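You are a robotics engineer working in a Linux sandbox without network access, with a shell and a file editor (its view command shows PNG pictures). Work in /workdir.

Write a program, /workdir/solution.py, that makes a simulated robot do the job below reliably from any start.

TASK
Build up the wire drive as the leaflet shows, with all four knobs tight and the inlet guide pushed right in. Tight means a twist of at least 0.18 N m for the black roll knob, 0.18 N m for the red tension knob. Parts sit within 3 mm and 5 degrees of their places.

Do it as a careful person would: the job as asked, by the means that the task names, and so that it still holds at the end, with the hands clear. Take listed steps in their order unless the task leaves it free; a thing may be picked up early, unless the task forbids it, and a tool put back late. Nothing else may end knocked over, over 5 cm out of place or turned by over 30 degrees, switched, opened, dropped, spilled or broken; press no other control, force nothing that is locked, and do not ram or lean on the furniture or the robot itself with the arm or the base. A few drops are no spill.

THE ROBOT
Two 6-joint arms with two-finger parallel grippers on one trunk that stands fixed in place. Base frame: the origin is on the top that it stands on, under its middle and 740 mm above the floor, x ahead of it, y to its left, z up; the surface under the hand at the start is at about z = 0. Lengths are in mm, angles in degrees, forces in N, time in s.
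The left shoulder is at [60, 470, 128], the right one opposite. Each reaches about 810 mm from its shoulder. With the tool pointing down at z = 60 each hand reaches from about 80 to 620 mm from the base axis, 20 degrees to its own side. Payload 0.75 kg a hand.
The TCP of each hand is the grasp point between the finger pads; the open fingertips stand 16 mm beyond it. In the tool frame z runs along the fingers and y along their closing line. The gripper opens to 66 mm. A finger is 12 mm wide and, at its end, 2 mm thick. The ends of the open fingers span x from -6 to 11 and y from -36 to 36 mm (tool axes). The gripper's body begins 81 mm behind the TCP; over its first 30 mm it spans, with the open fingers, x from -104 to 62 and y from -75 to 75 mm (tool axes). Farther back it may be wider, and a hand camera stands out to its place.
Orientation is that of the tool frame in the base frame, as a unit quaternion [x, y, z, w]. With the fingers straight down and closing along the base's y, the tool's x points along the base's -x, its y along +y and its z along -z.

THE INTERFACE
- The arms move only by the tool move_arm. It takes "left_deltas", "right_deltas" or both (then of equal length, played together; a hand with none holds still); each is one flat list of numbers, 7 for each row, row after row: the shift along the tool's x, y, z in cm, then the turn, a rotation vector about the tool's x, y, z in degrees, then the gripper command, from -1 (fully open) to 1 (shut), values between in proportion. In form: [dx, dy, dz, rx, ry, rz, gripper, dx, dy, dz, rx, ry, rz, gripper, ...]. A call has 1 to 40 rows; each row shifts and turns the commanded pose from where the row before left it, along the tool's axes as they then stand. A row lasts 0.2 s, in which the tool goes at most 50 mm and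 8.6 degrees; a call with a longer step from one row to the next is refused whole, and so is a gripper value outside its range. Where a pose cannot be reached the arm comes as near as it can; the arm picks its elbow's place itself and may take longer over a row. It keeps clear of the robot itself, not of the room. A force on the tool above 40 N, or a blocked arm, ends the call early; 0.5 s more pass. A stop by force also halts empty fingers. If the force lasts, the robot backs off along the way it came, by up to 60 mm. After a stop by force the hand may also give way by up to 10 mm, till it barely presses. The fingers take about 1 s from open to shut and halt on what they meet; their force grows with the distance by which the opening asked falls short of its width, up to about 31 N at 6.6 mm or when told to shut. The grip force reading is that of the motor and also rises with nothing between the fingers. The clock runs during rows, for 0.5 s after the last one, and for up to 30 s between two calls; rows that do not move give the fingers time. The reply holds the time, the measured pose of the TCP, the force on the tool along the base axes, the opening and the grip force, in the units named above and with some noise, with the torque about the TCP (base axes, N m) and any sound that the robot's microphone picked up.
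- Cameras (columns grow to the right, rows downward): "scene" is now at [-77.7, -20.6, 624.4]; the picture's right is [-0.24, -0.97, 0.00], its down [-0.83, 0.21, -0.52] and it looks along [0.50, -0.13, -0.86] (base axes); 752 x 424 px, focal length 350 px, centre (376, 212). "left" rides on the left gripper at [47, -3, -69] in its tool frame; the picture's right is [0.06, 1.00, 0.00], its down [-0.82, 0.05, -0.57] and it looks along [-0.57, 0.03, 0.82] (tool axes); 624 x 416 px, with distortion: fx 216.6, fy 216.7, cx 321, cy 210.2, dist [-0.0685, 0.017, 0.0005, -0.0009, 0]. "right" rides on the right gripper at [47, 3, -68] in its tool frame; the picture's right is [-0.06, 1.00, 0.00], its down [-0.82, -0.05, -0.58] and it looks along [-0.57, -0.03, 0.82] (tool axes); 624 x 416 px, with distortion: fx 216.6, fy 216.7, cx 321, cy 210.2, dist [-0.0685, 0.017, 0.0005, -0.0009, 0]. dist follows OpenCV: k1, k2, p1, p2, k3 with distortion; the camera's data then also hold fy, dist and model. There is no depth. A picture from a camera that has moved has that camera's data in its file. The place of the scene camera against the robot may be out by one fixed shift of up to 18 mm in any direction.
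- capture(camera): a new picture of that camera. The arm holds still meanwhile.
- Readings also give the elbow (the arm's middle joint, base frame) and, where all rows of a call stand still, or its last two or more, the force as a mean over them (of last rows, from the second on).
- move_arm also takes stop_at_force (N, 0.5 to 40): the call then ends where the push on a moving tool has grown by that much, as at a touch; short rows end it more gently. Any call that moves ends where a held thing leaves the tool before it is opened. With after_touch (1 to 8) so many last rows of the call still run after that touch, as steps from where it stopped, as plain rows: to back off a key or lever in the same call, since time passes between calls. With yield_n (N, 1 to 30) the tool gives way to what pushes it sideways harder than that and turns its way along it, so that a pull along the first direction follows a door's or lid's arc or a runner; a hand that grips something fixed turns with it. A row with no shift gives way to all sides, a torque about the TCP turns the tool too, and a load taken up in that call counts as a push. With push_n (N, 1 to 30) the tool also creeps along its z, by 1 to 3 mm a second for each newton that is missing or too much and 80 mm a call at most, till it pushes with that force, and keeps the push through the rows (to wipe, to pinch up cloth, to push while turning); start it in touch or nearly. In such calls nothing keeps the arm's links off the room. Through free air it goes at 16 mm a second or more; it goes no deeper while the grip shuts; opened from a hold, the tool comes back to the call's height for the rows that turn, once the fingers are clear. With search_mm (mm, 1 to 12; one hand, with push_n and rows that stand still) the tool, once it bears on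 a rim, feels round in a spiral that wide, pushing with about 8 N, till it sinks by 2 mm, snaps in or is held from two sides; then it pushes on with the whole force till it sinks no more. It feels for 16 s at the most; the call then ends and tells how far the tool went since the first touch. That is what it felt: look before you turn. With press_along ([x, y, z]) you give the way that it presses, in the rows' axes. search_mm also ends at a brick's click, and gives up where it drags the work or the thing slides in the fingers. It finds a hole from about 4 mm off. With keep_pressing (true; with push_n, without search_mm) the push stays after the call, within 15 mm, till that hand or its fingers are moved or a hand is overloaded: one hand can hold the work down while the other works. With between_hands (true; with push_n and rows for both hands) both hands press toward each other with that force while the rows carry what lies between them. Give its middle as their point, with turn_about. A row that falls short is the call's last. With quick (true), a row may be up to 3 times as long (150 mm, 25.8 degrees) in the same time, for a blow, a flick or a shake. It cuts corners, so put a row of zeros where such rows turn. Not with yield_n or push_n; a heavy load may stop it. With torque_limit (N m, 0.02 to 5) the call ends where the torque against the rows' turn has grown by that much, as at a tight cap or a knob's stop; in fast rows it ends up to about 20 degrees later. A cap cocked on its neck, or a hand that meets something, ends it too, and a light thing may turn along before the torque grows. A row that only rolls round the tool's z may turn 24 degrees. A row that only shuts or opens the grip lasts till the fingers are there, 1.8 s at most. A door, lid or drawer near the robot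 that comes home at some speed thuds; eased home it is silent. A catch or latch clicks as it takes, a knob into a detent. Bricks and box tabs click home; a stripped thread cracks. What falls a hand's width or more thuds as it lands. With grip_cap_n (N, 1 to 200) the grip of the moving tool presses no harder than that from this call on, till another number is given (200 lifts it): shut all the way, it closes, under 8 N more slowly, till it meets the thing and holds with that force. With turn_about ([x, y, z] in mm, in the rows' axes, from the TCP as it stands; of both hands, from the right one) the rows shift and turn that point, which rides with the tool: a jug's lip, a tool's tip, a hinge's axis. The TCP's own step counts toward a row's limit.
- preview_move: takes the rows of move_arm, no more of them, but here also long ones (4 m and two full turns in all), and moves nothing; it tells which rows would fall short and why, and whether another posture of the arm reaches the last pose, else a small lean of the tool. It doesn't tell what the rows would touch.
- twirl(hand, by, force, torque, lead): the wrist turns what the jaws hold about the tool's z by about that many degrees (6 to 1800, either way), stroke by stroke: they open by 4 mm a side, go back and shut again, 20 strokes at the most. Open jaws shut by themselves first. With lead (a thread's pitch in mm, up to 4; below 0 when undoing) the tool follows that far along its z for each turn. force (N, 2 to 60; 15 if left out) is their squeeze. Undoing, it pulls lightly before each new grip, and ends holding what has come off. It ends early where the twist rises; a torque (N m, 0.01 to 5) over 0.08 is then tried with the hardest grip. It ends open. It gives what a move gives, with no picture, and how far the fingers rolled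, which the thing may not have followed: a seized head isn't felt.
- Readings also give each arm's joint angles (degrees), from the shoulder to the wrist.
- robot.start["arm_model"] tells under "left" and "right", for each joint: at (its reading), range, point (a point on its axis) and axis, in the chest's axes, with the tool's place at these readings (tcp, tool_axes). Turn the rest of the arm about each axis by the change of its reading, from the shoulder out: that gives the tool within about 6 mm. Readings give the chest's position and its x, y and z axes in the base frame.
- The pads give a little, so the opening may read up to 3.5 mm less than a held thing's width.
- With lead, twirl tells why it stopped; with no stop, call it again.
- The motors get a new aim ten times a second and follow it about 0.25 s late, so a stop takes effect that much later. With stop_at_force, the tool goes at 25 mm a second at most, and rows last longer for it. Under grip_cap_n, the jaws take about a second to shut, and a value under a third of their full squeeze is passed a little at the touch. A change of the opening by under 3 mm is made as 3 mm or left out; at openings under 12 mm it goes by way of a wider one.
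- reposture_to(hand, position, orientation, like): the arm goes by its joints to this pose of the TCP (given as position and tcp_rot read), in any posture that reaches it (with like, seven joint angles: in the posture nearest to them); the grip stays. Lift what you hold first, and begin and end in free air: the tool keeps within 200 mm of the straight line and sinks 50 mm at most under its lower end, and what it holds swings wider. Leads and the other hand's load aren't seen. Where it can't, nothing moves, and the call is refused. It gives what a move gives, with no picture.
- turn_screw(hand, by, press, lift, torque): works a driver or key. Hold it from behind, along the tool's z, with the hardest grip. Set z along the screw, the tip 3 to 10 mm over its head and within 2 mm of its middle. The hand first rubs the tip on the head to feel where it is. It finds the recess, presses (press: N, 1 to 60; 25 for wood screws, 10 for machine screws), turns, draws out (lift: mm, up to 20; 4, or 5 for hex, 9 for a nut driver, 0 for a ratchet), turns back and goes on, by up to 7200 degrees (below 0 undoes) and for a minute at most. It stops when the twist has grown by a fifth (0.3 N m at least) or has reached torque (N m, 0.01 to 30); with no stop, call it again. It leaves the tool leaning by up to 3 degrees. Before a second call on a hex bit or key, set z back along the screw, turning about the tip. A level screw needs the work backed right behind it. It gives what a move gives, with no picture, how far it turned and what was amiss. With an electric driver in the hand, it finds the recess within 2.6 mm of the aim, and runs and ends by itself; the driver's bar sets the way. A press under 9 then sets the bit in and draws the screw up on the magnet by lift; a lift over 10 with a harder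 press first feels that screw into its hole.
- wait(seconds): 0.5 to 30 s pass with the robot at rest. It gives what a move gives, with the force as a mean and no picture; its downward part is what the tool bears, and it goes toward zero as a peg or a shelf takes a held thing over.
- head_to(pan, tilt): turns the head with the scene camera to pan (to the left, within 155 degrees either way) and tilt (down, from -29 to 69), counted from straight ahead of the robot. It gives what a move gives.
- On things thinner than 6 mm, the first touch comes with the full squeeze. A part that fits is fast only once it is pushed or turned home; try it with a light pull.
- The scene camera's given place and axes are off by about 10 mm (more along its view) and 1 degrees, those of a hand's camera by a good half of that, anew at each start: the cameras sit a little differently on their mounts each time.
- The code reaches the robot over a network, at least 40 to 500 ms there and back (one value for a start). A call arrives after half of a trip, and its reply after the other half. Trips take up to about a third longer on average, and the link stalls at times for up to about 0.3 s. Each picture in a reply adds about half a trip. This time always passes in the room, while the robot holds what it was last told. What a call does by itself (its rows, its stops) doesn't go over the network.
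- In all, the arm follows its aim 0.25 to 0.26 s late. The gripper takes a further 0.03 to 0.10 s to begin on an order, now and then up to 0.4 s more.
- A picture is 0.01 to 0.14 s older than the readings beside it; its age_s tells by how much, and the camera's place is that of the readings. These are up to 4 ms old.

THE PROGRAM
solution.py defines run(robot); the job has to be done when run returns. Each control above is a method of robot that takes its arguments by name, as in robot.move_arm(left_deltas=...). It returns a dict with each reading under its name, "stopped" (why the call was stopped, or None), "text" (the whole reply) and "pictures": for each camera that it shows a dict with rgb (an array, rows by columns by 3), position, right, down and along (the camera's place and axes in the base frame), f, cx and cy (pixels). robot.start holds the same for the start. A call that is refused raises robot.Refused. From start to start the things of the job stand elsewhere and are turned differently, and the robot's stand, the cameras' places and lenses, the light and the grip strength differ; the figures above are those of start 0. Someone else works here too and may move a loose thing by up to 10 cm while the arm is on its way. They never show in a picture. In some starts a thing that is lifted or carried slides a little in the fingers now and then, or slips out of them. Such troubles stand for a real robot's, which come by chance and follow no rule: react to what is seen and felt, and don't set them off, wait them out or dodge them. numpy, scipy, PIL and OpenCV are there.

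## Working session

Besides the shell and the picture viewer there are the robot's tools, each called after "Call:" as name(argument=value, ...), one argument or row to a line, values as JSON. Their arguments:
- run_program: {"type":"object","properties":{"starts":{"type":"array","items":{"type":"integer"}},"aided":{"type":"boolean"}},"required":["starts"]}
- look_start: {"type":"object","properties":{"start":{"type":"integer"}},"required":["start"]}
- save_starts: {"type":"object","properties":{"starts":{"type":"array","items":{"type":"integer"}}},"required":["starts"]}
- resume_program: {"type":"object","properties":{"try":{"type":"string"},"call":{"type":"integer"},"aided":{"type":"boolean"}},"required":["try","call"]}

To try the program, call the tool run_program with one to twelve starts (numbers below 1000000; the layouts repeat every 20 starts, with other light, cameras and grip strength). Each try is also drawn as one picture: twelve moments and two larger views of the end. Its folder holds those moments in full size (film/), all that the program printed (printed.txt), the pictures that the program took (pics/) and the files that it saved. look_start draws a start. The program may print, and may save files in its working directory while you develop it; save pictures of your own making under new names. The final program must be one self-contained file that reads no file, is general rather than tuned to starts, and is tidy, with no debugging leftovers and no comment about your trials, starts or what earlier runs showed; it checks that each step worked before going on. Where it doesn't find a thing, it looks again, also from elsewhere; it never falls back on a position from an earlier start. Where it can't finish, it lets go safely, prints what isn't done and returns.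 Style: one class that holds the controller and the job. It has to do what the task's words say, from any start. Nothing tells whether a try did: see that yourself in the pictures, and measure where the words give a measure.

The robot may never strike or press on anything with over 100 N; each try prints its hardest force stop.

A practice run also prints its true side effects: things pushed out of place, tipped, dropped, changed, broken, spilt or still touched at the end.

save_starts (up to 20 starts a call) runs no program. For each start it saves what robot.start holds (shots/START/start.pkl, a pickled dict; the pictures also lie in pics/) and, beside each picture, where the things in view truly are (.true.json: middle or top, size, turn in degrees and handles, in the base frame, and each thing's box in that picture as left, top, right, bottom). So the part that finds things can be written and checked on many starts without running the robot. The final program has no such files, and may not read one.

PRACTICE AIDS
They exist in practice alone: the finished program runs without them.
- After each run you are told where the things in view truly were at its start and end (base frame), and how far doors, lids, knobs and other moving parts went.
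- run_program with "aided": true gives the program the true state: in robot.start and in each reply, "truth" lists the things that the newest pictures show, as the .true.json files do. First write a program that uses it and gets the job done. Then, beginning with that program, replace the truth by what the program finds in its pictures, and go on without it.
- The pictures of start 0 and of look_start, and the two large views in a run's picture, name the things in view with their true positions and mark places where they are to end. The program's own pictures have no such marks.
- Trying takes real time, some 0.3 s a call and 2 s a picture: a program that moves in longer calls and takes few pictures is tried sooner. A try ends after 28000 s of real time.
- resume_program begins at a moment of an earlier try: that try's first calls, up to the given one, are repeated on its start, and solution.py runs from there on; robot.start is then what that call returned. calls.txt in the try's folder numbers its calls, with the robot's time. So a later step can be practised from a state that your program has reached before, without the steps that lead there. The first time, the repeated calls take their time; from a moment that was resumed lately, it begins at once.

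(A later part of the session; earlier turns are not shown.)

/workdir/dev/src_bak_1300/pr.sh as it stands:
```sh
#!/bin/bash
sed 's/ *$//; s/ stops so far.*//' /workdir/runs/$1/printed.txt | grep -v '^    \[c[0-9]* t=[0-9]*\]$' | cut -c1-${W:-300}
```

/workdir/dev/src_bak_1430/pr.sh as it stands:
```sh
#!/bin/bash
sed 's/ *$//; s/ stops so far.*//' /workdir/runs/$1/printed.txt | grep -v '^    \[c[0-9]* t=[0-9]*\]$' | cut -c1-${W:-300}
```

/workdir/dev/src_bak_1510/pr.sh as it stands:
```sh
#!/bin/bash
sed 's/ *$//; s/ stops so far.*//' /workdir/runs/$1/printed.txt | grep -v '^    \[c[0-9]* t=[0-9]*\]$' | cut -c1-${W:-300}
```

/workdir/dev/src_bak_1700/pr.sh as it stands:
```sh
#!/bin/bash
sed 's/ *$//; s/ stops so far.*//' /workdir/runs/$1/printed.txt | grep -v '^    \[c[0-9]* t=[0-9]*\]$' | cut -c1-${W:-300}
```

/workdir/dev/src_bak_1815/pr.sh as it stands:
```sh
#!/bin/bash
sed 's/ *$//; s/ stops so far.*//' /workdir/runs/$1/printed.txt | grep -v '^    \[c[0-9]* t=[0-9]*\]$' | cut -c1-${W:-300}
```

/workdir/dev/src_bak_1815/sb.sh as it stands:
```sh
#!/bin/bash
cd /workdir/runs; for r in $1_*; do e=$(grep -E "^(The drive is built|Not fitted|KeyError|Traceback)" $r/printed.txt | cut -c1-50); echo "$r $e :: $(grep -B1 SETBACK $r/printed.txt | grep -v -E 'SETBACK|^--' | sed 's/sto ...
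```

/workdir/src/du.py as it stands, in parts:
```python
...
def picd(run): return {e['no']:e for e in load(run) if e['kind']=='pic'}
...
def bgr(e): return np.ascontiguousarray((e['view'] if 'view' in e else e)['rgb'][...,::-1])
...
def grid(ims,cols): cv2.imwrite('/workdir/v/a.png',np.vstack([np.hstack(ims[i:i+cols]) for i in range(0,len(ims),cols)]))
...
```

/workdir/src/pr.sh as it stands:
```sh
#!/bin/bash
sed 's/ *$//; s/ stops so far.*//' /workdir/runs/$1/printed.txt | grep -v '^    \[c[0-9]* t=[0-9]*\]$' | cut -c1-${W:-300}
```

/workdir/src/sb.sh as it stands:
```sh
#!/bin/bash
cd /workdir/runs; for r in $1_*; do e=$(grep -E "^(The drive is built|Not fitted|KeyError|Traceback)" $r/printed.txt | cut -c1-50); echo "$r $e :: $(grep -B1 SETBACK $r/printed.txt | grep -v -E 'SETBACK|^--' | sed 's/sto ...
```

Call:
run_program(
  starts=[164,165,166,167,168,169,170,171,172,173,174,175],
)

```text
start 164: the program ran to its end; ended at 1356 s after 683 calls; force stops 0; side effects: none; picture: runs/033_start164/film.png
truly, at the start (base frame, mm): centre guide middle [101.0, 48.0, 17.0], turned -3.0 degrees; inlet guide middle [220.0, 134.0, 8.0], turned 86.0 degrees; drive gear middle [219.0, -42.0, 12.0], turned 134.0 degrees; blue feed roll middle [369.0, 114.0, 7.0], turned 60.0 degrees; pressure arm middle [181.0, -260.0, 14.0], turned 48.0 degrees; drive gear middle [446.0, -4.0, 12.0], turned 180.0 degrees; blue feed roll middle [484.0, 213.0, 7.0], turned -110.0 degrees; pressure arm middle [400.0, -428.0, 14.0], turned 66.0 degrees; black roll knob middle [368.0, -274.0, 10.0], turned 72.0 degrees; red tension knob middle [255.0, -130.0, 14.0], turned 18.0 degrees; black roll knob middle [269.0, -227.0, 10.0], turned 74.0 degrees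; red tension knob middle [228.0, -370.0, 14.0], turned -63.0 degrees; wire drive leaflet middle [636.0, -153.0, 133.0], turned -97.0 degrees
truly, at the end (base frame, mm): centre guide middle [340.0, -100.0, 67.0], turned 91.0 degrees; inlet guide middle [340.0, -7.0, 69.0], turned -52.0 degrees; drive gear middle [320.0, -60.0, 64.0], turned -135.0 degrees; blue feed roll middle [319.0, -61.0, 69.0], turned 1.0 degrees; pressure arm middle [369.0, -139.0, 64.0], turned -90.0 degrees; drive gear middle [320.0, -140.0, 64.0], turned 151.0 degrees; blue feed roll middle [320.0, -140.0, 69.0], turned -42.0 degrees; pressure arm middle [369.0, -60.0, 64.0], turned -90.0 degrees; black roll knob middle [320.0, -140.0, 85.0], turned -111.0 degrees; red tension knob middle [384.0, -37.0, 86.0], turned -150.0 degrees; black roll knob middle [320.0, -60.0, 85.0], turned -132.0 degrees; red tension knob middle [384.0, -163.0, 86.0], turned 108.0 degrees

start 165: the program ran to its end; ended at 1417 s after 794 calls; force stops 0; side effects: none; picture: runs/033_start165/film.png
truly, at the start (base frame, mm): centre guide middle [167.0, 142.0, 17.0], turned 17.0 degrees; inlet guide middle [333.0, 146.0, 8.0], turned 112.0 degrees; drive gear middle [352.0, 336.0, 12.0], turned -158.0 degrees; blue feed roll middle [484.0, 63.0, 7.0], turned 157.0 degrees; pressure arm middle [200.0, -278.0, 14.0], turned 179.0 degrees; drive gear middle [218.0, -50.0, 12.0], turned 2.0 degrees; blue feed roll middle [152.0, 253.0, 7.0], turned 88.0 degrees; pressure arm middle [496.0, -388.0, 14.0], turned 115.0 degrees; black roll knob middle [380.0, -140.0, 10.0], turned 49.0 degrees; red tension knob middle [255.0, -105.0, 14.0], turned 1.0 degrees; black roll knob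 middle [349.0, -274.0, 10.0], turned 64.0 degrees; red tension knob middle [282.0, -195.0, 14.0], turned -40.0 degrees; wire drive leaflet middle [644.0, -41.0, 133.0], turned -96.0 degrees
truly, at the end (base frame, mm): centre guide middle [340.0, 0.0, 67.0], turned -92.0 degrees; inlet guide middle [340.0, 93.0, 69.0], turned -13.0 degrees; drive gear middle [320.0, 40.0, 64.0], turned 108.0 degrees; blue feed roll middle [320.0, -40.0, 69.0], turned 143.0 degrees; pressure arm middle [369.0, -40.0, 64.0], turned -90.0 degrees; drive gear middle [320.0, -40.0, 64.0], turned 75.0 degrees; blue feed roll middle [320.0, 41.0, 69.0], turned -152.0 degrees; pressure arm middle [369.0, 40.0, 64.0], turned -90.0 degrees; black roll knob middle [320.0, -40.0, 85.0], turned 143.0 degrees; red tension knob middle [384.0, 63.0, 86.0], turned 0.0 degrees; black roll knob middle [320.0, 40.0, 85.0], turned 153.0 degrees; red tension knob middle [384.0, -63.0, 86.0], turned 149.0 degrees

start 166: the program ran to its end; ended at 1431 s after 767 calls; force stops 0; side effects: none; picture: runs/033_start166/film.png
truly, at the start (base frame, mm): centre guide middle [85.0, 68.0, 17.0], turned 70.0 degrees; inlet guide middle [98.0, 214.0, 8.0], turned 60.0 degrees; drive gear middle [231.0, 155.0, 12.0], turned -24.0 degrees; blue feed roll middle [364.0, -186.0, 7.0], turned 9.0 degrees; pressure arm middle [212.0, -401.0, 14.0], turned -112.0 degrees; drive gear middle [21.0, 114.0, 12.0], turned -134.0 degrees; blue feed roll middle [334.0, 59.0, 7.0], turned 36.0 degrees; pressure arm middle [438.0, -444.0, 14.0], turned 76.0 degrees; black roll knob middle [246.0, -210.0, 10.0], turned 171.0 degrees; red tension knob middle [75.0, -139.0, 14.0], turned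 -48.0 degrees; black roll knob middle [277.0, -270.0, 10.0], turned -167.0 degrees; red tension knob middle [152.0, -198.0, 14.0], turned -81.0 degrees; wire drive leaflet middle [536.0, -43.0, 133.0], turned -91.0 degrees
truly, at the end (base frame, mm): centre guide middle [240.0, -50.0, 67.0], turned -88.0 degrees; inlet guide middle [240.0, 43.0, 69.0], turned -4.0 degrees; drive gear middle [220.0, -10.0, 64.0], turned -110.0 degrees; blue feed roll middle [219.0, -90.0, 69.0], turned 46.0 degrees; pressure arm middle [268.0, -90.0, 64.0], turned -90.0 degrees; drive gear middle [219.0, -90.0, 64.0], turned -74.0 degrees; blue feed roll middle [220.0, -10.0, 69.0], turned 112.0 degrees; pressure arm middle [268.0, -10.0, 64.0], turned -90.0 degrees; black roll knob middle [220.0, -10.0, 85.0], turned -72.0 degrees; red tension knob middle [284.0, -113.0, 86.0], turned 65.0 degrees; black roll knob middle [220.0, -90.0, 85.0], turned 41.0 degrees; red tension knob middle [284.0, 13.0, 86.0], turned 124.0 degrees

start 167: the program ran to its end; ended at 1179 s after 670 calls; force stops 0; side effects: none; picture: runs/033_start167/film.png
truly, at the start (base frame, mm): centre guide middle [313.0, 93.0, 17.0], turned 127.0 degrees; inlet guide middle [318.0, 159.0, 8.0], turned 68.0 degrees; drive gear middle [455.0, 58.0, 12.0], turned -74.0 degrees; blue feed roll middle [180.0, -63.0, 7.0], turned -103.0 degrees; pressure arm middle [512.0, -400.0, 14.0], turned -73.0 degrees; drive gear middle [414.0, 183.0, 12.0], turned 40.0 degrees; blue feed roll middle [149.0, 124.0, 7.0], turned 99.0 degrees; pressure arm middle [494.0, -37.0, 14.0], turned -90.0 degrees; black roll knob middle [466.0, -244.0, 10.0], turned -65.0 degrees; red tension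 knob middle [185.0, -140.0, 14.0], turned 110.0 degrees; black roll knob middle [342.0, -272.0, 10.0], turned 98.0 degrees; red tension knob middle [166.0, -358.0, 14.0], turned 81.0 degrees; wire drive leaflet middle [659.0, -16.0, 133.0], turned -90.0 degrees
truly, at the end (base frame, mm): centre guide middle [340.0, -100.0, 67.0], turned -89.0 degrees; inlet guide middle [340.0, -7.0, 69.0], turned -12.0 degrees; drive gear middle [320.0, -140.0, 64.0], turned -60.0 degrees; blue feed roll middle [320.0, -60.0, 69.0], turned -85.0 degrees; pressure arm middle [369.0, -59.0, 64.0], turned -91.0 degrees; drive gear middle [320.0, -60.0, 64.0], turned -17.0 degrees; blue feed roll middle [320.0, -141.0, 69.0], turned 70.0 degrees; pressure arm middle [369.0, -140.0, 64.0], turned -90.0 degrees; black roll knob middle [319.0, -140.0, 85.0], turned 133.0 degrees; red tension knob middle [384.0, -37.0, 86.0], turned -56.0 degrees; black roll knob middle [319.0, -60.0, 85.0], turned -121.0 degrees; red tension knob middle [384.0, -163.0, 86.0], turned -97.0 degrees

start 168: the program ran to its end; ended at 1567 s after 779 calls; force stops 0; side effects: none; picture: runs/033_start168/film.png
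truly, at the start (base frame, mm): centre guide middle [198.0, 32.0, 17.0], turned -58.0 degrees; inlet guide middle [275.0, 179.0, 8.0], turned 54.0 degrees; drive gear middle [174.0, 179.0, 12.0], turned -36.0 degrees; blue feed roll middle [311.0, 270.0, 7.0], turned -111.0 degrees; pressure arm middle [410.0, -293.0, 14.0], turned -24.0 degrees; drive gear middle [258.0, 369.0, 12.0], turned -165.0 degrees; blue feed roll middle [361.0, 355.0, 7.0], turned -144.0 degrees; pressure arm middle [442.0, -104.0, 14.0], turned 109.0 degrees; black roll knob middle [368.0, -166.0, 10.0], turned 165.0 degrees; red tension knob middle [252.0, -93.0, 14.0], turned 24.0 degrees; black roll knob middle [296.0, -231.0, 10.0], turned 178.0 degrees; red tension knob middle [192.0, -243.0, 14.0], turned -90.0 degrees
truly, at the end (base frame, mm): centre guide middle [340.0, 0.0, 67.0], turned 90.0 degrees; inlet guide middle [340.0, 93.0, 69.0], turned -12.0 degrees; drive gear middle [320.0, 40.0, 64.0], turned -136.0 degrees; blue feed roll middle [320.0, -41.0, 69.0], turned 161.0 degrees; pressure arm middle [369.0, 40.0, 64.0], turned -90.0 degrees; drive gear middle [320.0, -40.0, 64.0], turned 22.0 degrees; blue feed roll middle [320.0, 41.0, 69.0], turned 138.0 degrees; pressure arm middle [369.0, -40.0, 64.0], turned -90.0 degrees; black roll knob middle [319.0, -40.0, 85.0], turned -66.0 degrees; red tension knob middle [384.0, -63.0, 86.0], turned -158.0 degrees; black roll knob middle [319.0, 40.0, 85.0], turned -101.0 degrees; red tension knob middle [384.0, 63.0, 86.0], turned -123.0 degrees

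start 169: the program ran to its end; ended at 1440 s after 763 calls; force stops 0; side effects: none; picture: runs/033_start169/film.png
truly, at the start (base frame, mm): centre guide middle [219.0, 286.0, 17.0], turned -37.0 degrees; inlet guide middle [288.0, 209.0, 8.0], turned 59.0 degrees; drive gear middle [343.0, 314.0, 12.0], turned -84.0 degrees; blue feed roll middle [177.0, 81.0, 7.0], turned -27.0 degrees; pressure arm middle [191.0, -127.0, 14.0], turned -37.0 degrees; drive gear middle [155.0, 346.0, 12.0], turned 5.0 degrees; blue feed roll middle [463.0, 146.0, 7.0], turned 92.0 degrees; pressure arm middle [567.0, -246.0, 14.0], turned 70.0 degrees; black roll knob middle [362.0, -151.0, 10.0], turned -107.0 degrees; red tension knob middle [303.0, -116.0, 14.0], turned -66.0 degrees; black roll knob middle [253.0, -259.0, 10.0], turned 82.0 degrees; red tension knob middle [162.0, -207.0, 14.0], turned -18.0 degrees; wire drive leaflet middle [656.0, 37.0, 133.0], turned -87.0 degrees
truly, at the end (base frame, mm): centre guide middle [340.0, 51.0, 67.0], turned -92.0 degrees; inlet guide middle [340.0, 143.0, 69.0], turned -30.0 degrees; drive gear middle [320.0, 90.0, 64.0], turned -168.0 degrees; blue feed roll middle [320.0, 91.0, 69.0], turned 42.0 degrees; pressure arm middle [368.0, 90.0, 64.0], turned -90.0 degrees; drive gear middle [319.0, 10.0, 64.0], turned 109.0 degrees; blue feed roll middle [320.0, 10.0, 69.0], turned 139.0 degrees; pressure arm middle [369.0, 11.0, 64.0], turned -91.0 degrees; black roll knob middle [319.0, 10.0, 85.0], turned 96.0 degrees; red tension knob middle [384.0, -13.0, 86.0], turned 116.0 degrees; black roll knob middle [319.0, 90.0, 85.0], turned 168.0 degrees; red tension knob middle [384.0, 113.0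, 86.0], turned 74.0 degrees

start 170: the program ran to its end; ended at 821 s after 346 calls; force stops 0; side effects: none; picture: runs/033_start170/film.png
truly, at the start (base frame, mm): centre guide middle [128.0, 231.0, 17.0], turned 179.0 degrees; inlet guide middle [323.0, 297.0, 8.0], turned 126.0 degrees; drive gear middle [148.0, 69.0, 12.0], turned 154.0 degrees; blue feed roll middle [121.0, 339.0, 7.0], turned 32.0 degrees; pressure arm middle [96.0, -291.0, 14.0], turned 87.0 degrees; drive gear middle [391.0, 357.0, 12.0], turned 135.0 degrees; blue feed roll middle [188.0, 198.0, 7.0], turned 120.0 degrees; pressure arm middle [344.0, -352.0, 14.0], turned 8.0 degrees; black roll knob middle [161.0, -24.0, 10.0], turned -86.0 degrees; red tension knob middle [222.0, -154.0, 14.0], turned -124.0 degrees; black roll knob middle [158.0, -159.0, 10.0], turned -39.0 degrees; red tension knob middle [349.0, -146.0, 14.0], turned 28.0 degrees
truly, at the end (base frame, mm): centre guide middle [270.0, 42.0, 71.0], turned -110.0 degrees; inlet guide middle [323.0, 297.0, 8.0], turned 126.0 degrees; drive gear middle [148.0, 69.0, 12.0], turned 154.0 degrees; blue feed roll middle [121.0, 339.0, 7.0], turned 32.0 degrees; pressure arm middle [96.0, -291.0, 14.0], turned 87.0 degrees; drive gear middle [391.0, 357.0, 12.0], turned 135.0 degrees; blue feed roll middle [188.0, 198.0, 7.0], turned 120.0 degrees; pressure arm middle [344.0, -352.0, 14.0], turned 8.0 degrees; black roll knob middle [161.0, -24.0, 10.0], turned -86.0 degrees; red tension knob middle [222.0, -154.0, 14.0], turned -124.0 degrees; black roll knob middle [158.0, -159.0, 10.0], turned -39.0 degrees; red tension knob middle [349.0, -146.0, 14.0], turned 28.0 degrees; wire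 drive leaflet middle [596.0, 155.0, 133.0], turned -85.0 degrees

start 171: the program ran to its end; ended at 1729 s after 902 calls; force stops 0; side effects: none; picture: runs/033_start171/film.png
truly, at the start (base frame, mm): centre guide middle [361.0, 154.0, 17.0], turned 105.0 degrees; inlet guide middle [250.0, 275.0, 8.0], turned 76.0 degrees; drive gear middle [418.0, 369.0, 12.0], turned -104.0 degrees; blue feed roll middle [218.0, 65.0, 7.0], turned -91.0 degrees; pressure arm middle [471.0, -319.0, 14.0], turned -101.0 degrees; drive gear middle [185.0, -38.0, 12.0], turned -122.0 degrees; blue feed roll middle [283.0, 179.0, 7.0], turned -116.0 degrees; pressure arm middle [102.0, -179.0, 14.0], turned -118.0 degrees; black roll knob middle [456.0, -96.0, 10.0], turned 109.0 degrees; red tension knob middle [254.0, -186.0, 14.0], turned 153.0 degrees; black roll knob middle [402.0, -235.0, 10.0], turned 141.0 degrees; red tension knob middle [260.0, -293.0, 14.0], turned -73.0 degrees; wire drive leaflet middle [626.0, -3.0, 133.0], turned -92.0 degrees
truly, at the end (base frame, mm): centre guide middle [340.0, 0.0, 67.0], turned 90.0 degrees; inlet guide middle [250.0, 275.0, 8.0], turned 76.0 degrees; drive gear middle [320.0, 40.0, 64.0], turned 164.0 degrees; blue feed roll middle [320.0, -40.0, 69.0], turned 170.0 degrees; pressure arm middle [369.0, 40.0, 64.0], turned -89.0 degrees; drive gear middle [320.0, -40.0, 64.0], turned -169.0 degrees; blue feed roll middle [320.0, 40.0, 69.0], turned 163.0 degrees; pressure arm middle [369.0, -40.0, 64.0], turned 90.0 degrees; black roll knob middle [319.0, -40.0, 85.0], turned -52.0 degrees; red tension knob middle [254.0, -186.0, 14.0], turned 153.0 degrees; black roll knob middle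 [319.0, 40.0, 85.0], turned -138.0 degrees; red tension knob middle [260.0, -293.0, 14.0], turned -73.0 degrees

start 172: the program ran to its end; ended at 1465 s after 806 calls; force stops 0; side effects: none; picture: runs/033_start172/film.png
truly, at the start (base frame, mm): centre guide middle [80.0, 69.0, 17.0], turned 18.0 degrees; inlet guide middle [344.0, 288.0, 8.0], turned 96.0 degrees; drive gear middle [474.0, 147.0, 12.0], turned 136.0 degrees; blue feed roll middle [404.0, -175.0, 7.0], turned 39.0 degrees; pressure arm middle [130.0, -189.0, 14.0], turned -86.0 degrees; drive gear middle [321.0, 212.0, 12.0], turned 16.0 degrees; blue feed roll middle [167.0, 58.0, 7.0], turned 83.0 degrees; pressure arm middle [348.0, -336.0, 14.0], turned 12.0 degrees; black roll knob middle [237.0, -112.0, 10.0], turned 54.0 degrees; red tension knob middle [169.0, -70.0, 14.0], turned 106.0 degrees; black roll knob middle [340.0, -236.0, 10.0], turned 16.0 degrees; red tension knob middle [233.0, -257.0, 14.0], turned -104.0 degrees; wire drive leaflet middle [656.0, -46.0, 133.0], turned -90.0 degrees
truly, at the end (base frame, mm): centre guide middle [340.0, 1.0, 67.0], turned 89.0 degrees; inlet guide middle [340.0, 93.0, 69.0], turned -104.0 degrees; drive gear middle [319.0, 40.0, 64.0], turned 43.0 degrees; blue feed roll middle [320.0, -40.0, 69.0], turned 129.0 degrees; pressure arm middle [369.0, 40.0, 64.0], turned -90.0 degrees; drive gear middle [320.0, -40.0, 64.0], turned -75.0 degrees; blue feed roll middle [319.0, 40.0, 69.0], turned -176.0 degrees; pressure arm middle [369.0, -39.0, 64.0], turned -91.0 degrees; black roll knob middle [319.0, 40.0, 85.0], turned 135.0 degrees; red tension knob middle [384.0, -63.0, 86.0], turned 164.0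 degrees; black roll knob middle [320.0, -40.0, 85.0], turned -145.0 degrees; red tension knob middle [384.0, 63.0, 86.0], turned -132.0 degrees

start 173: the program ran to its end; ended at 1235 s after 678 calls; force stops 0; side effects: none; picture: runs/033_start173/film.png
truly, at the start (base frame, mm): centre guide middle [228.0, 126.0, 17.0], turned -86.0 degrees; inlet guide middle [282.0, 114.0, 8.0], turned 87.0 degrees; drive gear middle [148.0, -125.0, 12.0], turned -100.0 degrees; blue feed roll middle [70.0, 110.0, 7.0], turned -141.0 degrees; pressure arm middle [358.0, -224.0, 14.0], turned -18.0 degrees; drive gear middle [277.0, 210.0, 12.0], turned 147.0 degrees; blue feed roll middle [513.0, 253.0, 7.0], turned -32.0 degrees; pressure arm middle [460.0, -376.0, 14.0], turned 161.0 degrees; black roll knob middle [229.0, -275.0, 10.0], turned -98.0 degrees; red tension knob middle [253.0, -188.0, 14.0], turned 129.0 degrees; black roll knob middle [281.0, -326.0, 10.0], turned -97.0 degrees; red tension knob middle [137.0, -264.0, 14.0], turned 66.0 degrees; wire drive leaflet middle [553.0, -24.0, 133.0], turned -90.0 degrees
truly, at the end (base frame, mm): centre guide middle [290.0, -50.0, 67.0], turned -90.0 degrees; inlet guide middle [290.0, 44.0, 69.0], turned -116.0 degrees; drive gear middle [270.0, -90.0, 64.0], turned -135.0 degrees; blue feed roll middle [270.0, -90.0, 69.0], turned -78.0 degrees; pressure arm middle [319.0, -90.0, 64.0], turned -90.0 degrees; drive gear middle [270.0, -10.0, 64.0], turned 50.0 degrees; blue feed roll middle [270.0, -10.0, 69.0], turned -12.0 degrees; pressure arm middle [319.0, -10.0, 64.0], turned -90.0 degrees; black roll knob middle [270.0, -10.0, 85.0], turned 110.0 degrees; red tension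 knob middle [334.0, -113.0, 86.0], turned -94.0 degrees; black roll knob middle [270.0, -90.0, 85.0], turned 109.0 degrees; red tension knob middle [334.0, 13.0, 86.0], turned -92.0 degrees

start 174: the program ran to its end; ended at 1407 s after 779 calls; force stops 0; side effects: none; picture: runs/033_start174/film.png
truly, at the start (base frame, mm): centre guide middle [100.0, 93.0, 17.0], turned -85.0 degrees; inlet guide middle [305.0, 249.0, 8.0], turned 83.0 degrees; drive gear middle [507.0, 308.0, 12.0], turned 154.0 degrees; blue feed roll middle [472.0, 54.0, 7.0], turned -129.0 degrees; pressure arm middle [401.0, -401.0, 14.0], turned -123.0 degrees; drive gear middle [373.0, 146.0, 12.0], turned -37.0 degrees; blue feed roll middle [370.0, 234.0, 7.0], turned 61.0 degrees; pressure arm middle [65.0, -190.0, 14.0], turned -177.0 degrees; black roll knob middle [394.0, -147.0, 10.0], turned 42.0 degrees; red tension knob middle [235.0, -164.0, 14.0], turned 112.0 degrees; black roll knob middle [300.0, -193.0, 10.0], turned -52.0 degrees; red tension knob middle [170.0, -214.0, 14.0], turned 48.0 degrees; wire drive leaflet middle [620.0, -54.0, 133.0], turned -92.0 degrees
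truly, at the end (base frame, mm): centre guide middle [340.0, 0.0, 67.0], turned 90.0 degrees; inlet guide middle [340.0, 93.0, 69.0], turned -177.0 degrees; drive gear middle [320.0, -40.0, 64.0], turned 75.0 degrees; blue feed roll middle [320.0, -40.0, 69.0], turned -127.0 degrees; pressure arm middle [369.0, 40.0, 64.0], turned -90.0 degrees; drive gear middle [320.0, 40.0, 64.0], turned 17.0 degrees; blue feed roll middle [320.0, 39.0, 69.0], turned -47.0 degrees; pressure arm middle [369.0, -40.0, 64.0], turned -90.0 degrees; black roll knob middle [320.0, -40.0, 85.0], turned -165.0 degrees; red tension knob middle [384.0, 63.0, 86.0], turned 77.0 degrees; black roll knob middle [319.0, 40.0, 85.0], turned 33.0 degrees; red tension knob middle [384.0, -63.0, 86.0], turned -119.0 degrees

start 175: the program ran to its end; ended at 1564 s after 702 calls; force stops 0; side effects: none; picture: runs/033_start175/film.png
truly, at the start (base frame, mm): centre guide middle [215.0, 6.0, 17.0], turned -45.0 degrees; inlet guide middle [235.0, 288.0, 8.0], turned 107.0 degrees; drive gear middle [253.0, 147.0, 12.0], turned -168.0 degrees; blue feed roll middle [352.0, 182.0, 7.0], turned 159.0 degrees; pressure arm middle [453.0, -201.0, 14.0], turned -38.0 degrees; drive gear middle [588.0, 208.0, 12.0], turned 25.0 degrees; blue feed roll middle [154.0, -60.0, 7.0], turned 144.0 degrees; pressure arm middle [415.0, -371.0, 14.0], turned 78.0 degrees; black roll knob middle [252.0, -132.0, 10.0], turned 168.0 degrees; red tension knob middle [301.0, -151.0, 14.0], turned 94.0 degrees; black roll knob middle [294.0, -235.0, 10.0], turned -99.0 degrees; red tension knob middle [232.0, -311.0, 14.0], turned -74.0 degrees; wire drive leaflet middle [631.0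, -100.0, 133.0], turned -86.0 degrees
truly, at the end (base frame, mm): centre guide middle [340.0, 0.0, 67.0], turned 90.0 degrees; inlet guide middle [340.0, 93.0, 69.0], turned -18.0 degrees; drive gear middle [319.0, 40.0, 64.0], turned 109.0 degrees; blue feed roll middle [319.0, 40.0, 69.0], turned 101.0 degrees; pressure arm middle [369.0, 40.0, 64.0], turned -90.0 degrees; drive gear middle [319.0, -40.0, 64.0], turned -33.0 degrees; blue feed roll middle [319.0, -40.0, 69.0], turned 87.0 degrees; pressure arm middle [369.0, -40.0, 64.0], turned -90.0 degrees; black roll knob middle [319.0, 40.0, 85.0], turned -123.0 degrees; red tension knob middle [384.0, 63.0, 86.0], turned 35.0 degrees; black roll knob middle [320.0, -40.0, 85.0], turned 98.0 degrees; red tension knob middle [384.0, -63.0, 86.0], turned 117.0 degrees
```

```bash
cd /workdir/src; ./sb.sh 033; W=200 ./pr.sh 033_start170 | head -120
```

```text
033_start164 The drive is built. ::  drops 0 tw 0.37 0.37 0.36 0.36 
033_start165 The drive is built. ::  drops 0 tw 0.37 0.34 0.31 0.34 
033_start166 The drive is built. ::  1 gear: DROP; drops 1 tw 0.40 0.37 0.28 0.33 
033_start167 The drive is built. ::  drops 0 tw 0.35 0.31 0.40 0.41 
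033_start168 The drive is built. ::  1 pressure arm: a pose is out of reach of the right arm; drops 0 tw 0.33 0.33 0.41 0.33 
033_start169 The drive is built. ::  drops 0 tw 0.34 0.38 0.41 0.37 
033_start170 Not fitted: centre guide, gear, gear, feed roll, f ::  1 centre guide: DROP; drops 1 tw 
033_start171 Not fitted: pressure arm, red knob, red knob, inle ::  1 pressure arm: a pose is out of reach of the right arm; 1 pressure arm: DROP; 9 pressure arm: is not seen to be home; drops 1 tw 0.33 0.33 
033_start172 The drive is built. ::  1 pressure arm: a pose is out of reach of the right arm; drops 0 tw 0.32 0.33 0.31 0.39 
033_start173 The drive is built. ::  drops 0 tw 0.38 0.35 0.37 0.40 
033_start174 The drive is built. ::  drops 0 tw 0.34 0.40 0.37 0.35 
033_start175 The drive is built. ::  drops 0 tw 0.33 0.38 0.35 0.36 
  #0 drive 0.79 leaflet 0.81
  #11 calibrated left [0.81 0.74 0.81 0.78 0.87 0.89 0.73 0.77 0.86]
  #22 calibrated right [0.8  0.8  0.77 0.84 0.87 0.9  0.75 0.74 0.9 ]
  #23 survey set() [('pressur', 342.0, -338.0, 0.87), ('pressur', 78.0, -295.0, 0.87), ('gear', 140.0, 66.0, 0.9), ('centre ', 117.0, 228.0, 0.89), ('inlet g', 308.0, 302.0, 0.88), ('gear', 378.0, 359
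  #23 == STEP centre guide [ 0.  0. 50.] t=161
  #23 plan left centre guide cost 2.4 fit tilt 12 [116.69 227.99  34.83] [283.95  48.98  84.12]
  #24 loose [('centre guide', array([122.28, 230.53,  -0.63]), 89, 0.8)]
  #24 at grasp [ 0.87 -0.07 -0.1   0.16  0.14 -0.27]
  #25 held centre guide share 0.98 [-0.67  0.16  0.04  0.06  0.92 -0.64] w 14.8
    [c89 t=199] row 33 (left hand): the held thing left the tool
centre guide: stopped in row 33 (left hand): the held thing left the tool; the commanded pose is now the measured one
  #25 SETBACK
  #26 survey {'centre guide'} [('pressur', 342.0, -338.0, 0.88), ('pressur', 78.0, -295.0, 0.87), ('gear', 140.0, 66.0, 0.9), ('inlet g', 308.0, 302.0, 0.89), ('gear', 378.0, 359.0, 0.8), ('feed ro', 
  #27 survey left 400 330 {'centre guide'} 11
  #28 survey left 430 120 {'centre guide'} 11
  #29 survey left 220 60 {'centre guide'} 11
  #30 survey left 130 200 {'centre guide'} 11
  #31 survey right 400 330 {'centre guide'} 11
  #32 survey right 430 120 {'centre guide'} 11
  #33 survey right 220 60 {'centre guide'} 11
  #34 survey right 130 200 {'centre guide'} 11
  #35 drive left share 0.77 wide 0.77 [ 0.01  0.04  0.04  0.02 -0.02 -0.01]
  #35 seated -0.6 share 0.07
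  #36 drive left share 0.78 wide 0.78 [-0.03  0.05  0.06  0.04  0.03 -0.05]
  #36 seated 6.5 share 0.09
  #37 seated 6.7 share 0.10
  #38 drive left share 0.74 wide 0.74 [ 0.06 -0.03 -0.02 -0.04 -0.07 -0.01]
  #38 seated 6.8 share 0.14
  #39 seated 3.5 share 0.22
  #40 survey {'centre guide'} [('pressur', 78.0, -295.0, 0.88), ('pressur', 342.0, -338.0, 0.88), ('gear', 140.0, 66.0, 0.9), ('inlet g', 308.0, 302.0, 0.89), ('gear', 378.0, 359.0, 0.8), ('feed ro', 
  #41 survey left 400 330 {'centre guide'} 11
  #42 survey left 430 120 {'centre guide'} 11
  #43 survey left 220 60 {'centre guide'} 11
  #44 survey left 130 200 {'centre guide'} 11
  #45 survey right 400 330 {'centre guide'} 11
  #46 survey right 430 120 {'centre guide'} 11
  #47 survey right 220 60 {'centre guide'} 11
  #48 survey right 130 200 {'centre guide'} 11
  #48 no plan
  #49 survey {'centre guide'} [('pressur', 78.0, -295.0, 0.88), ('pressur', 342.0, -338.0, 0.88), ('inlet g', 308.0, 302.0, 0.91), ('gear', 140.0, 66.0, 0.9), ('gear', 379.0, 359.0, 0.8), ('feed ro', 
  #50 survey left 400 330 {'centre guide'} 11
  #51 survey left 430 120 {'centre guide'} 11
  #52 survey left 220 60 {'centre guide'} 11
  #53 survey left 130 200 {'centre guide'} 11
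  #54 survey right 400 330 {'centre guide'} 11
  #55 survey right 430 120 {'centre guide'} 11
  #56 survey right 220 60 {'centre guide'} 11
  #57 survey right 130 200 {'centre guide'} 11
  #58 survey {'centre guide'} [('pressur', 78.0, -295.0, 0.88), ('pressur', 342.0, -338.0, 0.88), ('inlet g', 308.0, 302.0, 0.92), ('gear', 140.0, 66.0, 0.9), ('gear', 379.0, 359.0, 0.81), ('feed ro',
  #59 survey left 400 330 {'centre guide'} 11
  #60 survey left 430 120 {'centre guide'} 11
  #61 survey left 220 60 {'centre guide'} 11
  #62 survey left 130 200 {'centre guide'} 11
  #63 survey right 400 330 {'centre guide'} 11
  #64 survey right 430 120 {'centre guide'} 11
  #65 survey right 220 60 {'centre guide'} 11
  #66 survey right 130 200 {'centre guide'} 11
  #66 no plan
  #67 survey {'centre guide'} [('pressur', 342.0, -338.0, 0.89), ('pressur', 78.0, -295.0, 0.87), ('gear', 140.0, 66.0, 0.91), ('inlet g', 308.0, 302.0, 0.9), ('gear', 379.0, 359.0, 0.8), ('feed ro', 
  #68 survey left 400 330 {'centre guide'} 11
  #69 survey left 430 120 {'centre guide'} 11
  #70 survey left 220 60 {'centre guide'} 11
  #71 survey left 130 200 {'centre guide'} 11
  #72 survey right 400 330 {'centre guide'} 11
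  #73 survey right 430 120 {'centre guide'} 11
  #74 survey right 220 60 {'centre guide'} 11
  #75 survey right 130 200 {'centre guide'} 11
  #76 survey {'centre guide'} [('pressur', 342.0, -339.0, 0.88), ('pressur', 78.0, -295.0, 0.87), ('gear', 140.0, 66.0, 0.9), ('inlet g', 308.0, 302.0, 0.89), ('gear', 379.0, 359.0, 0.81), ('feed ro',
  #77 survey left 400 330 {'centre guide'} 11
  #78 survey left 430 120 {'centre guide'} 11
  #79 survey left 220 60 {'centre guide'} 11
  #80 survey left 130 200 {'centre guide'} 11
  #81 survey right 400 330 {'centre guide'} 11
  #82 survey right 430 120 {'centre guide'} 11
  #83 survey right 220 60 {'centre guide'} 11
  #84 survey right 130 200 {'centre guide'} 11
  #84 no plan
  #85 survey {'centre guide'} [('pressur', 342.0, -338.0, 0.88), ('pressur', 78.0, -295.0, 0.88), ('gear', 140.0, 66.0, 0.9), ('inlet g', 308.0, 302.0, 0.9), ('gear', 379.0, 359.0, 0.8), ('feed ro', 1
  #86 survey left 400 330 {'centre guide'} 11
  #87 survey left 430 120 {'centre guide'} 11
  #88 survey left 220 60 {'centre guide'} 11
  #89 survey left 130 200 {'centre guide'} 11
  #90 survey right 400 330 {'centre guide'} 11
  #91 survey right 430 120 {'centre guide'} 11
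  #92 survey right 220 60 {'centre guide', 'gear'} 11
  #93 survey right 130 200 {'centre guide', 'gear'} 11
  #94 survey {'centre guide'} [('pressur', 342.0, -338.0, 0.88), ('pressur', 78.0, -295.0, 0.87), ('inlet g', 308.0, 302.0, 0.9), ('gear', 140.0, 66.0, 0.9), ('gear', 378.0, 358.0, 0.8), ('feed ro', 1
  #95 survey left 400 330 {'centre guide'} 11
  #96 survey left 430 120 {'centre guide'} 11
  #97 survey left 220 60 {'centre guide'} 11
  #98 survey left 130 200 {'centre guide'} 11
  #99 survey right 400 330 {'centre guide'} 11
  #100 survey right 430 120 {'centre guide'} 11
  #101 survey right 220 60 {'centre guide'} 11
  #102 survey right 130 200 {'centre guide'} 11
  #102 no plan
Stopped: the centre guide could not be fitted.
Not fitted: centre guide, gear, gear, feed roll, feed roll, black knob, black knob, pressure arm, pressure arm, red knob, red knob, inlet guide.
END
```

```bash
cd /workdir/src; W=200 ./pr.sh 033_start171 | awk '/STEP pressure/{p=1} p' | head -120; W=400 ./pr.sh 033_start171 | grep survey | head -5
```

```text
  #81 == STEP pressure arm [44. 40. 50.] t=893
  #81 plan right pressure arm cost 5.3 fit tilt 12 [ 477.06 -350.74   22.83] [381.1   10.79  71.65]
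  #82 loose [('pressure arm', array([ 481.15, -324.3 ,    0.71]), -12, 0.71)]
  #82 at grasp [ 0.39  0.36 -0.42 -0.08  0.23 -0.17]
  #83 held pressure arm share 0.96 [ 0.33  0.24 -0.15  0.45  0.13  0.59] w 23.8
  #84 held pressure arm share 0.92 [-0.11  0.04  0.12  0.29  0.08  0.11] w 23.8
  #84 drive right share 0.68 wide 0.68 [-0.02  0.02  0.08 -0.06 -0.04  0.06]
  #85 held pressure arm share 0.88 [ 0.39 -0.02 -0.39  0.09  0.07 -0.02] w 23.8
  #85 drive right share 0.57 wide 0.56 [-0.07  0.04 -0.   -0.01 -0.05 -0.03]
  #85 lined [-0.55 -0.68 30.1  -0.23  0.41 -0.12] 0.9
  #85 lined [ 1.36 -0.22 34.31 -0.06 -0.07 -0.17] 1.4
  #85 lined [ 0.7  -0.14 33.08  0.11 -0.06 -0.25] 0.7
    [c467 t=942] row 2 (right hand): SANK the right: [0.1, -1.0, -6.4]
  #86 held pressure arm share 0.90 [ 1.05  0.02  0.01 -0.21 -6.44 -1.2 ] w 23.8
  #86 pressed [ 0.45  0.02 28.55  6.56  0.01  0.78] [-0.5, -0.4, 2.4]
  #87 held pressure arm share 0.91 [ 0.05 -0.05 -0.17 -0.07  0.13 -0.08] w 23.8
  #87 drive right share 0.62 wide 0.62 [-0.02 -0.09  0.   -0.05 -0.03  0.04]
  #88 held pressure arm share 0.89 [ 0.23 -0.02 -0.14 -0.14  0.02  0.01] w 23.8
  #88 drive right share 0.74 wide 0.74 [-0.08  0.12 -0.06 -0.01  0.12  0.03]
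  #88 lined [ 0.9   0.13 33.36  0.06 -0.02 -0.06] 0.9
  #88 lined [-0.3   1.75 34.71  0.63  0.08 -0.14] 1.8
  #88 lined [-0.38  1.02 33.39  0.07  0.13  0.2 ] 1.1
  #88 lined [ 0.37  0.36 33.01 -0.1   0.14 -0.12] 0.5
    [c485 t=974] row 2 (right hand): SANK the right: [-0.6, -1.5, -8.4]
  #89 held pressure arm share 0.95 [ 1.57 -0.    0.01  0.08 -8.8   0.06] w 23.8
  #89 pressed [-0.3  -0.21 24.73  8.97  0.13  0.48] [4.8, 6.8, 6.3]
  #90 held pressure arm share 0.94 [-0.18 -0.01 -0.01  0.05  0.6   0.23] w 23.8
  #90 drive right share 0.78 wide 0.79 [-0.04  0.06  0.04 -0.02  0.05 -0.05]
pressure arm: a pose is out of reach of the right arm
  #90 SETBACK
  #91 held pressure arm share 0.96 [ 0.01 -0.   -0.21 -0.07  0.22 -0.  ] w 23.8
  #91 set down [218.27   1.75   7.8   14.53  -0.27   0.07] [-0.1, 0.4, 3.7]
  #92 loose [('pressure arm', array([217.85,  -6.44,  -0.66]), 2, 0.59)]
  #92 plan left pressure arm cost 6.0 fit tilt 0 [217.09  18.15  20.84] [381.92  63.59  70.19]
  #93 loose [('pressure arm', array([217.63,  -4.37,  -0.4 ]), 2, 0.79)]
  #93 at grasp [ 0.26  0.58 -0.01 -0.19  0.16  0.19]
  #94 held pressure arm share 0.96 [-0.02  0.09  0.45 -0.15 -0.08  0.37] w 23.8
  #95 held pressure arm share 0.94 [ 0.19  0.03 -0.3  -0.02  0.12  0.07] w 23.8
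  #96 held pressure arm share 0.94 [-0.08  0.02  0.05 -0.07 -0.02 -0.01] w 23.8
  #96 lined [ 0.62 -0.09 32.84 -0.15 -0.1  -0.06] 0.6
    [c525 t=1048] row 2 (left hand): SANK the left: [-0.3, 0.8, -2.3]
  #97 held pressure arm share 0.96 [ 0.79 -0.21 -0.27 -0.11 -3.64 -0.18] w 23.8
  #97 pressed [ 0.05  0.33 23.54 -4.59 -0.48 -0.65] [-3.2, 4.8, -2.6]
  #98 held pressure arm share 0.95 [ 0.28  0.   -0.42 -0.17  0.36  0.04] w 23.8
  #99 held pressure arm share 0.77 [-0.35 -0.04  0.49  0.22 -0.36  0.07] w 23.8
  #99 lined [-0.41 -0.15 32.65 -0.08  0.23  0.28] 0.4
    [c535 t=1078] the left: [-0.3, 0.4, -0.6]
  #100 held pressure arm share 0.75 [ 0.02  0.02 -0.5  -0.18 -0.05 -0.28] w 23.8
  #100 pressed [ 0.15  0.42  0.44 -0.38  0.15  0.53] [1.7, -2.9, 11.7]
  #101 seated 0.6 share 0.72
  #101 == STEP pressure arm [ 44. -40.  50.] t=1087
  #101 plan right pressure arm cost 13.6 STAGE tilt 28 [ 132.21 -149.36   20.27] [194.13 -80.67  20.32]
  #102 loose [('pressure arm', array([ 110.93, -185.48,   -0.82]), -29, 0.89)]
  #102 at grasp [-0.6  -0.14  0.04 -0.03 -0.33  0.  ]
  #103 held pressure arm share 0.78 [-0.33  0.03  0.73 -0.48 -0.08  0.25] w 23.8
  #103 set down [ 166.35  -53.63   -0.59    0.38    0.23 -135.4 ] [0.4, -0.1, 0.5]
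  #104 loose [('pressure arm', array([165.56, -54.82,  -1.28]), -135, 0.85)]
  #104 plan right pressure arm cost 5.8 fit tilt 0 [187.74 -77.04  20.22] [380.9   -9.54  70.25]
  #105 loose [('pressure arm', array([165.49, -54.8 ,  -1.36]), -135, 0.88)]
  #105 at grasp [ 0.03  0.34  0.78 -0.33  0.11 -0.37]
  #106 held pressure arm share 0.84 [ 0.04  0.09 -0.13 -0.45 -0.11 -0.29] w 23.8
    [c583 t=1157] row 7 (right hand): the held thing left the tool
pressure arm: stopped in row 7 (right hand): the held thing left the tool; the commanded pose is now the measured one
  #106 SETBACK
  #107 survey set() [('red kno', 257.0, -292.0, 0.82), ('red kno', 252.0, -185.0, 0.81), ('pressur', 64.0, -70.0, 0.47), ('inlet g', 250.0, 275.0, 0.71)]
  #107 plan right pressure arm cost 15.1 STAGE tilt 24 [ 91.82 -84.64  23.42] [171.61  41.23  23.49]
  #108 loose [('pressure arm', array([ 59.93, -71.07,  -0.87]), 63, 0.33)]
  #108 plan right pressure arm cost 18.1 STAGE tilt 28 [ 94.34 -88.9   19.45] [198.77 -78.75  20.32]
  #109 loose [('pressure arm', array([ 60.67, -71.5 ,  -0.76]), -117, 0.39)]
  #109 plan right pressure arm cost 17.9 STAGE tilt 24 [ 88.74 -86.03  22.73] [171.61  41.23  23.49]
  #110 loose [('pressure arm', array([ 60.26, -71.22,  -0.87]), -117, 0.35)]
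  #110 at grasp [ 0.13  0.35  0.39  0.18  0.16 -0.26]
  #111 held pressure arm share 0.90 [ 0.74  0.24 -2.2   0.27 -6.88  1.36] w 23.8
  #111 set down [139.58  42.25   5.49  -5.79   5.29 -90.72] [-3.5, -9.2, 1.1]
  #112 loose [('pressure arm', array([140.07,  39.25,  -0.38]), -89, 0.43)]
  #112 plan left pressure arm cost 7.1 fit tilt 12 [168.16  39.96  22.51] [380.86 -12.84  71.64]
  #113 loose [('pressure arm', array([139.35,  40.08,  -0.36]), -89, 0.39)]
  #113 at grasp [ 0.32  0.73  0.71 -0.28 -0.27 -0.09]
  #114 held pressure arm share 0.86 [ 2.13 -0.08 -3.33  0.13 -6.34  0.66] w 23.8
  #115 held pressure arm share 0.91 [ 0.18  0.23  0.5   0.17 -0.51  0.04] w 23.8
  #116 held pressure arm share 0.90 [-0.05  0.08  0.1   0.02 -0.02  0.09] w 23.8
  #116 lined [-0.09  0.39 29.77  0.29 -0.19  0.23] 0.4
    [c650 t=1325] the left: [-0.1, 0.5, -2.2]
  #117 held pressure arm share 0.82 [ 0.31  0.34 -0.83  0.32 -1.23 -0.52] w 23.8
  #117 pressed [ 0.82 -0.43  6.46 -3.2  -1.11 -0.14] [6.7, -8.6, 10.2]
  #118 held pressure arm share 0.81 [ 0.26 -0.18 -0.4   0.02 -0.56  0.27] w 23.8
  #118 worked 5 [ 0.49 -0.18  6.5  -0.6  -0.11 -0.26] [-1.1, 1.0, 5.0]
  #119 held pressure arm share 0.82 [ 0.11 -0.01  0.1   0.05 -0.85  0.06] w 23.8
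  #119 worked 8 [ 0.43 -0.24  6.38 -1.44 -0.07 -0.34] [-0.9, 2.3, 4.4]
  #120 held pressure arm share 0.82 [ 0.4  -0.02 -0.28  0.07 -1.2   0.3 ] w 23.8
  #120 worked 10 [ 0.21 -0.24  6.33 -2.8  -0.03 -0.7 ] [1.7, -1.1, 8.8]
  #121 seated 5.9 share 0.67
pressure arm: the part is not seen to be home
  #121 SETBACK
  #122 seated 5.9 share 0.64
  #123 seated 5.8 share 0.64
  #123 at grasp [ 0.42  0.52 -0.96 -0.26  0.02  0.01]
  #124 held pressure arm share 0.82 [ 0.64 -0.04  0.28  0.   -2.52  0.33] w 23.8
  #124 worked 5 [-0.03 -0.56  6.66 -2.93 -0.48 -0.35] [2.8, -2.5, 6.8]
  #125 held pressure arm share 0.77 [ 0.06  0.04 -0.02 -0.01 -0.69  0.2 ] w 23.8
  #125 worked 8 [ 0.06 -0.99  6.23 -1.04 -0.25 -0.29] [1.5, -0.3, 10.2]
  #126 held pressure arm share 0.80 [ 0.07  0.    0.02 -0.1  -0.19  0.02] w 23.8
  #126 worked 10 [ 0.08 -0.47  5.98 -1.14 -0.43 -0.22] [0.5, -0.6, 13.0]
  #127 seated 5.8 share 0.70
pressure arm: the part is not seen to be home
  #127 SETBACK
  #128 seated 6.0 share 0.70
  #129 seated 5.8 share 0.72
  #129 at grasp [-0.6  -0.15 -0.57  0.05 -0.15 -0.12]
  #130 held pressure arm share 0.78 [ 0.92  0.18  0.68  0.03 -2.51  0.13] w 23.8
  #130 worked 5 [ 0.02 -0.36  6.22 -2.6  -0.08  0.04] [1.4, -0.3, 7.5]
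  #131 held pressure arm share 0.83 [ 0.27  0.07  0.03  0.25 -1.45  0.37] w 23.8
  #131 worked 8 [ 0.09 -0.51  6.01 -1.96  0.22 -0.22] [2.3, -1.1, 8.4]
  #132 held pressure arm share 0.79 [ 0.14  0.02  0.02  0.15 -0.62  0.02] w 23.8
  #132 worked 10 [ 0.04 -0.6   5.95 -2.5   0.27 -0.34] [-4.4, 6.9, 12.1]
  #133 seated 5.9 share 0.61
pressure arm: the part is not seen to be home
  #133 SETBACK
  #134 seated 6.2 share 0.66
  #135 seated 6.1 share 0.70
  #23 survey set() [('pressur', 114.0, -183.0, 0.9), ('pressur', 482.0, -323.0, 0.9), ('centre ', 356.0, 152.0, 0.96), ('gear', 182.0, -36.0, 0.9), ('red kno', 257.0, -292.0, 0.81), ('red kno', 251.0, -185.0, 0.81), ('gear', 411.0, 360.0, 0.78), ('black k', 398.0, -235.0, 0.73), ('inlet g', 249.0, 275.0, 0.71), ('feed ro', 216.0, 65.0, 0.69), ('feed ro', 281.0, 176.0, 0.65), ('black k', 450.0, -96
  #107 survey set() [('red kno', 257.0, -292.0, 0.82), ('red kno', 252.0, -185.0, 0.81), ('pressur', 64.0, -70.0, 0.47), ('inlet g', 250.0, 275.0, 0.71)]
```

```bash
cd /workdir/src; python - <<'E'
from du import *
P=picd('033_start170'); Q=picd('033_start171')
def g(e,c=None):
    im=bgr(e); im=im if e['h']=='scene' else im[::-1,::-1]
    return cv2.resize((255*(im/255.)**.8).astype(np.uint8),(624,416))
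grid([g(P[35]),g(P[37]),g(P[38]),g(P[39]),g(Q[108]),g(Q[113])],3)
E
```

```text
(no output)
```

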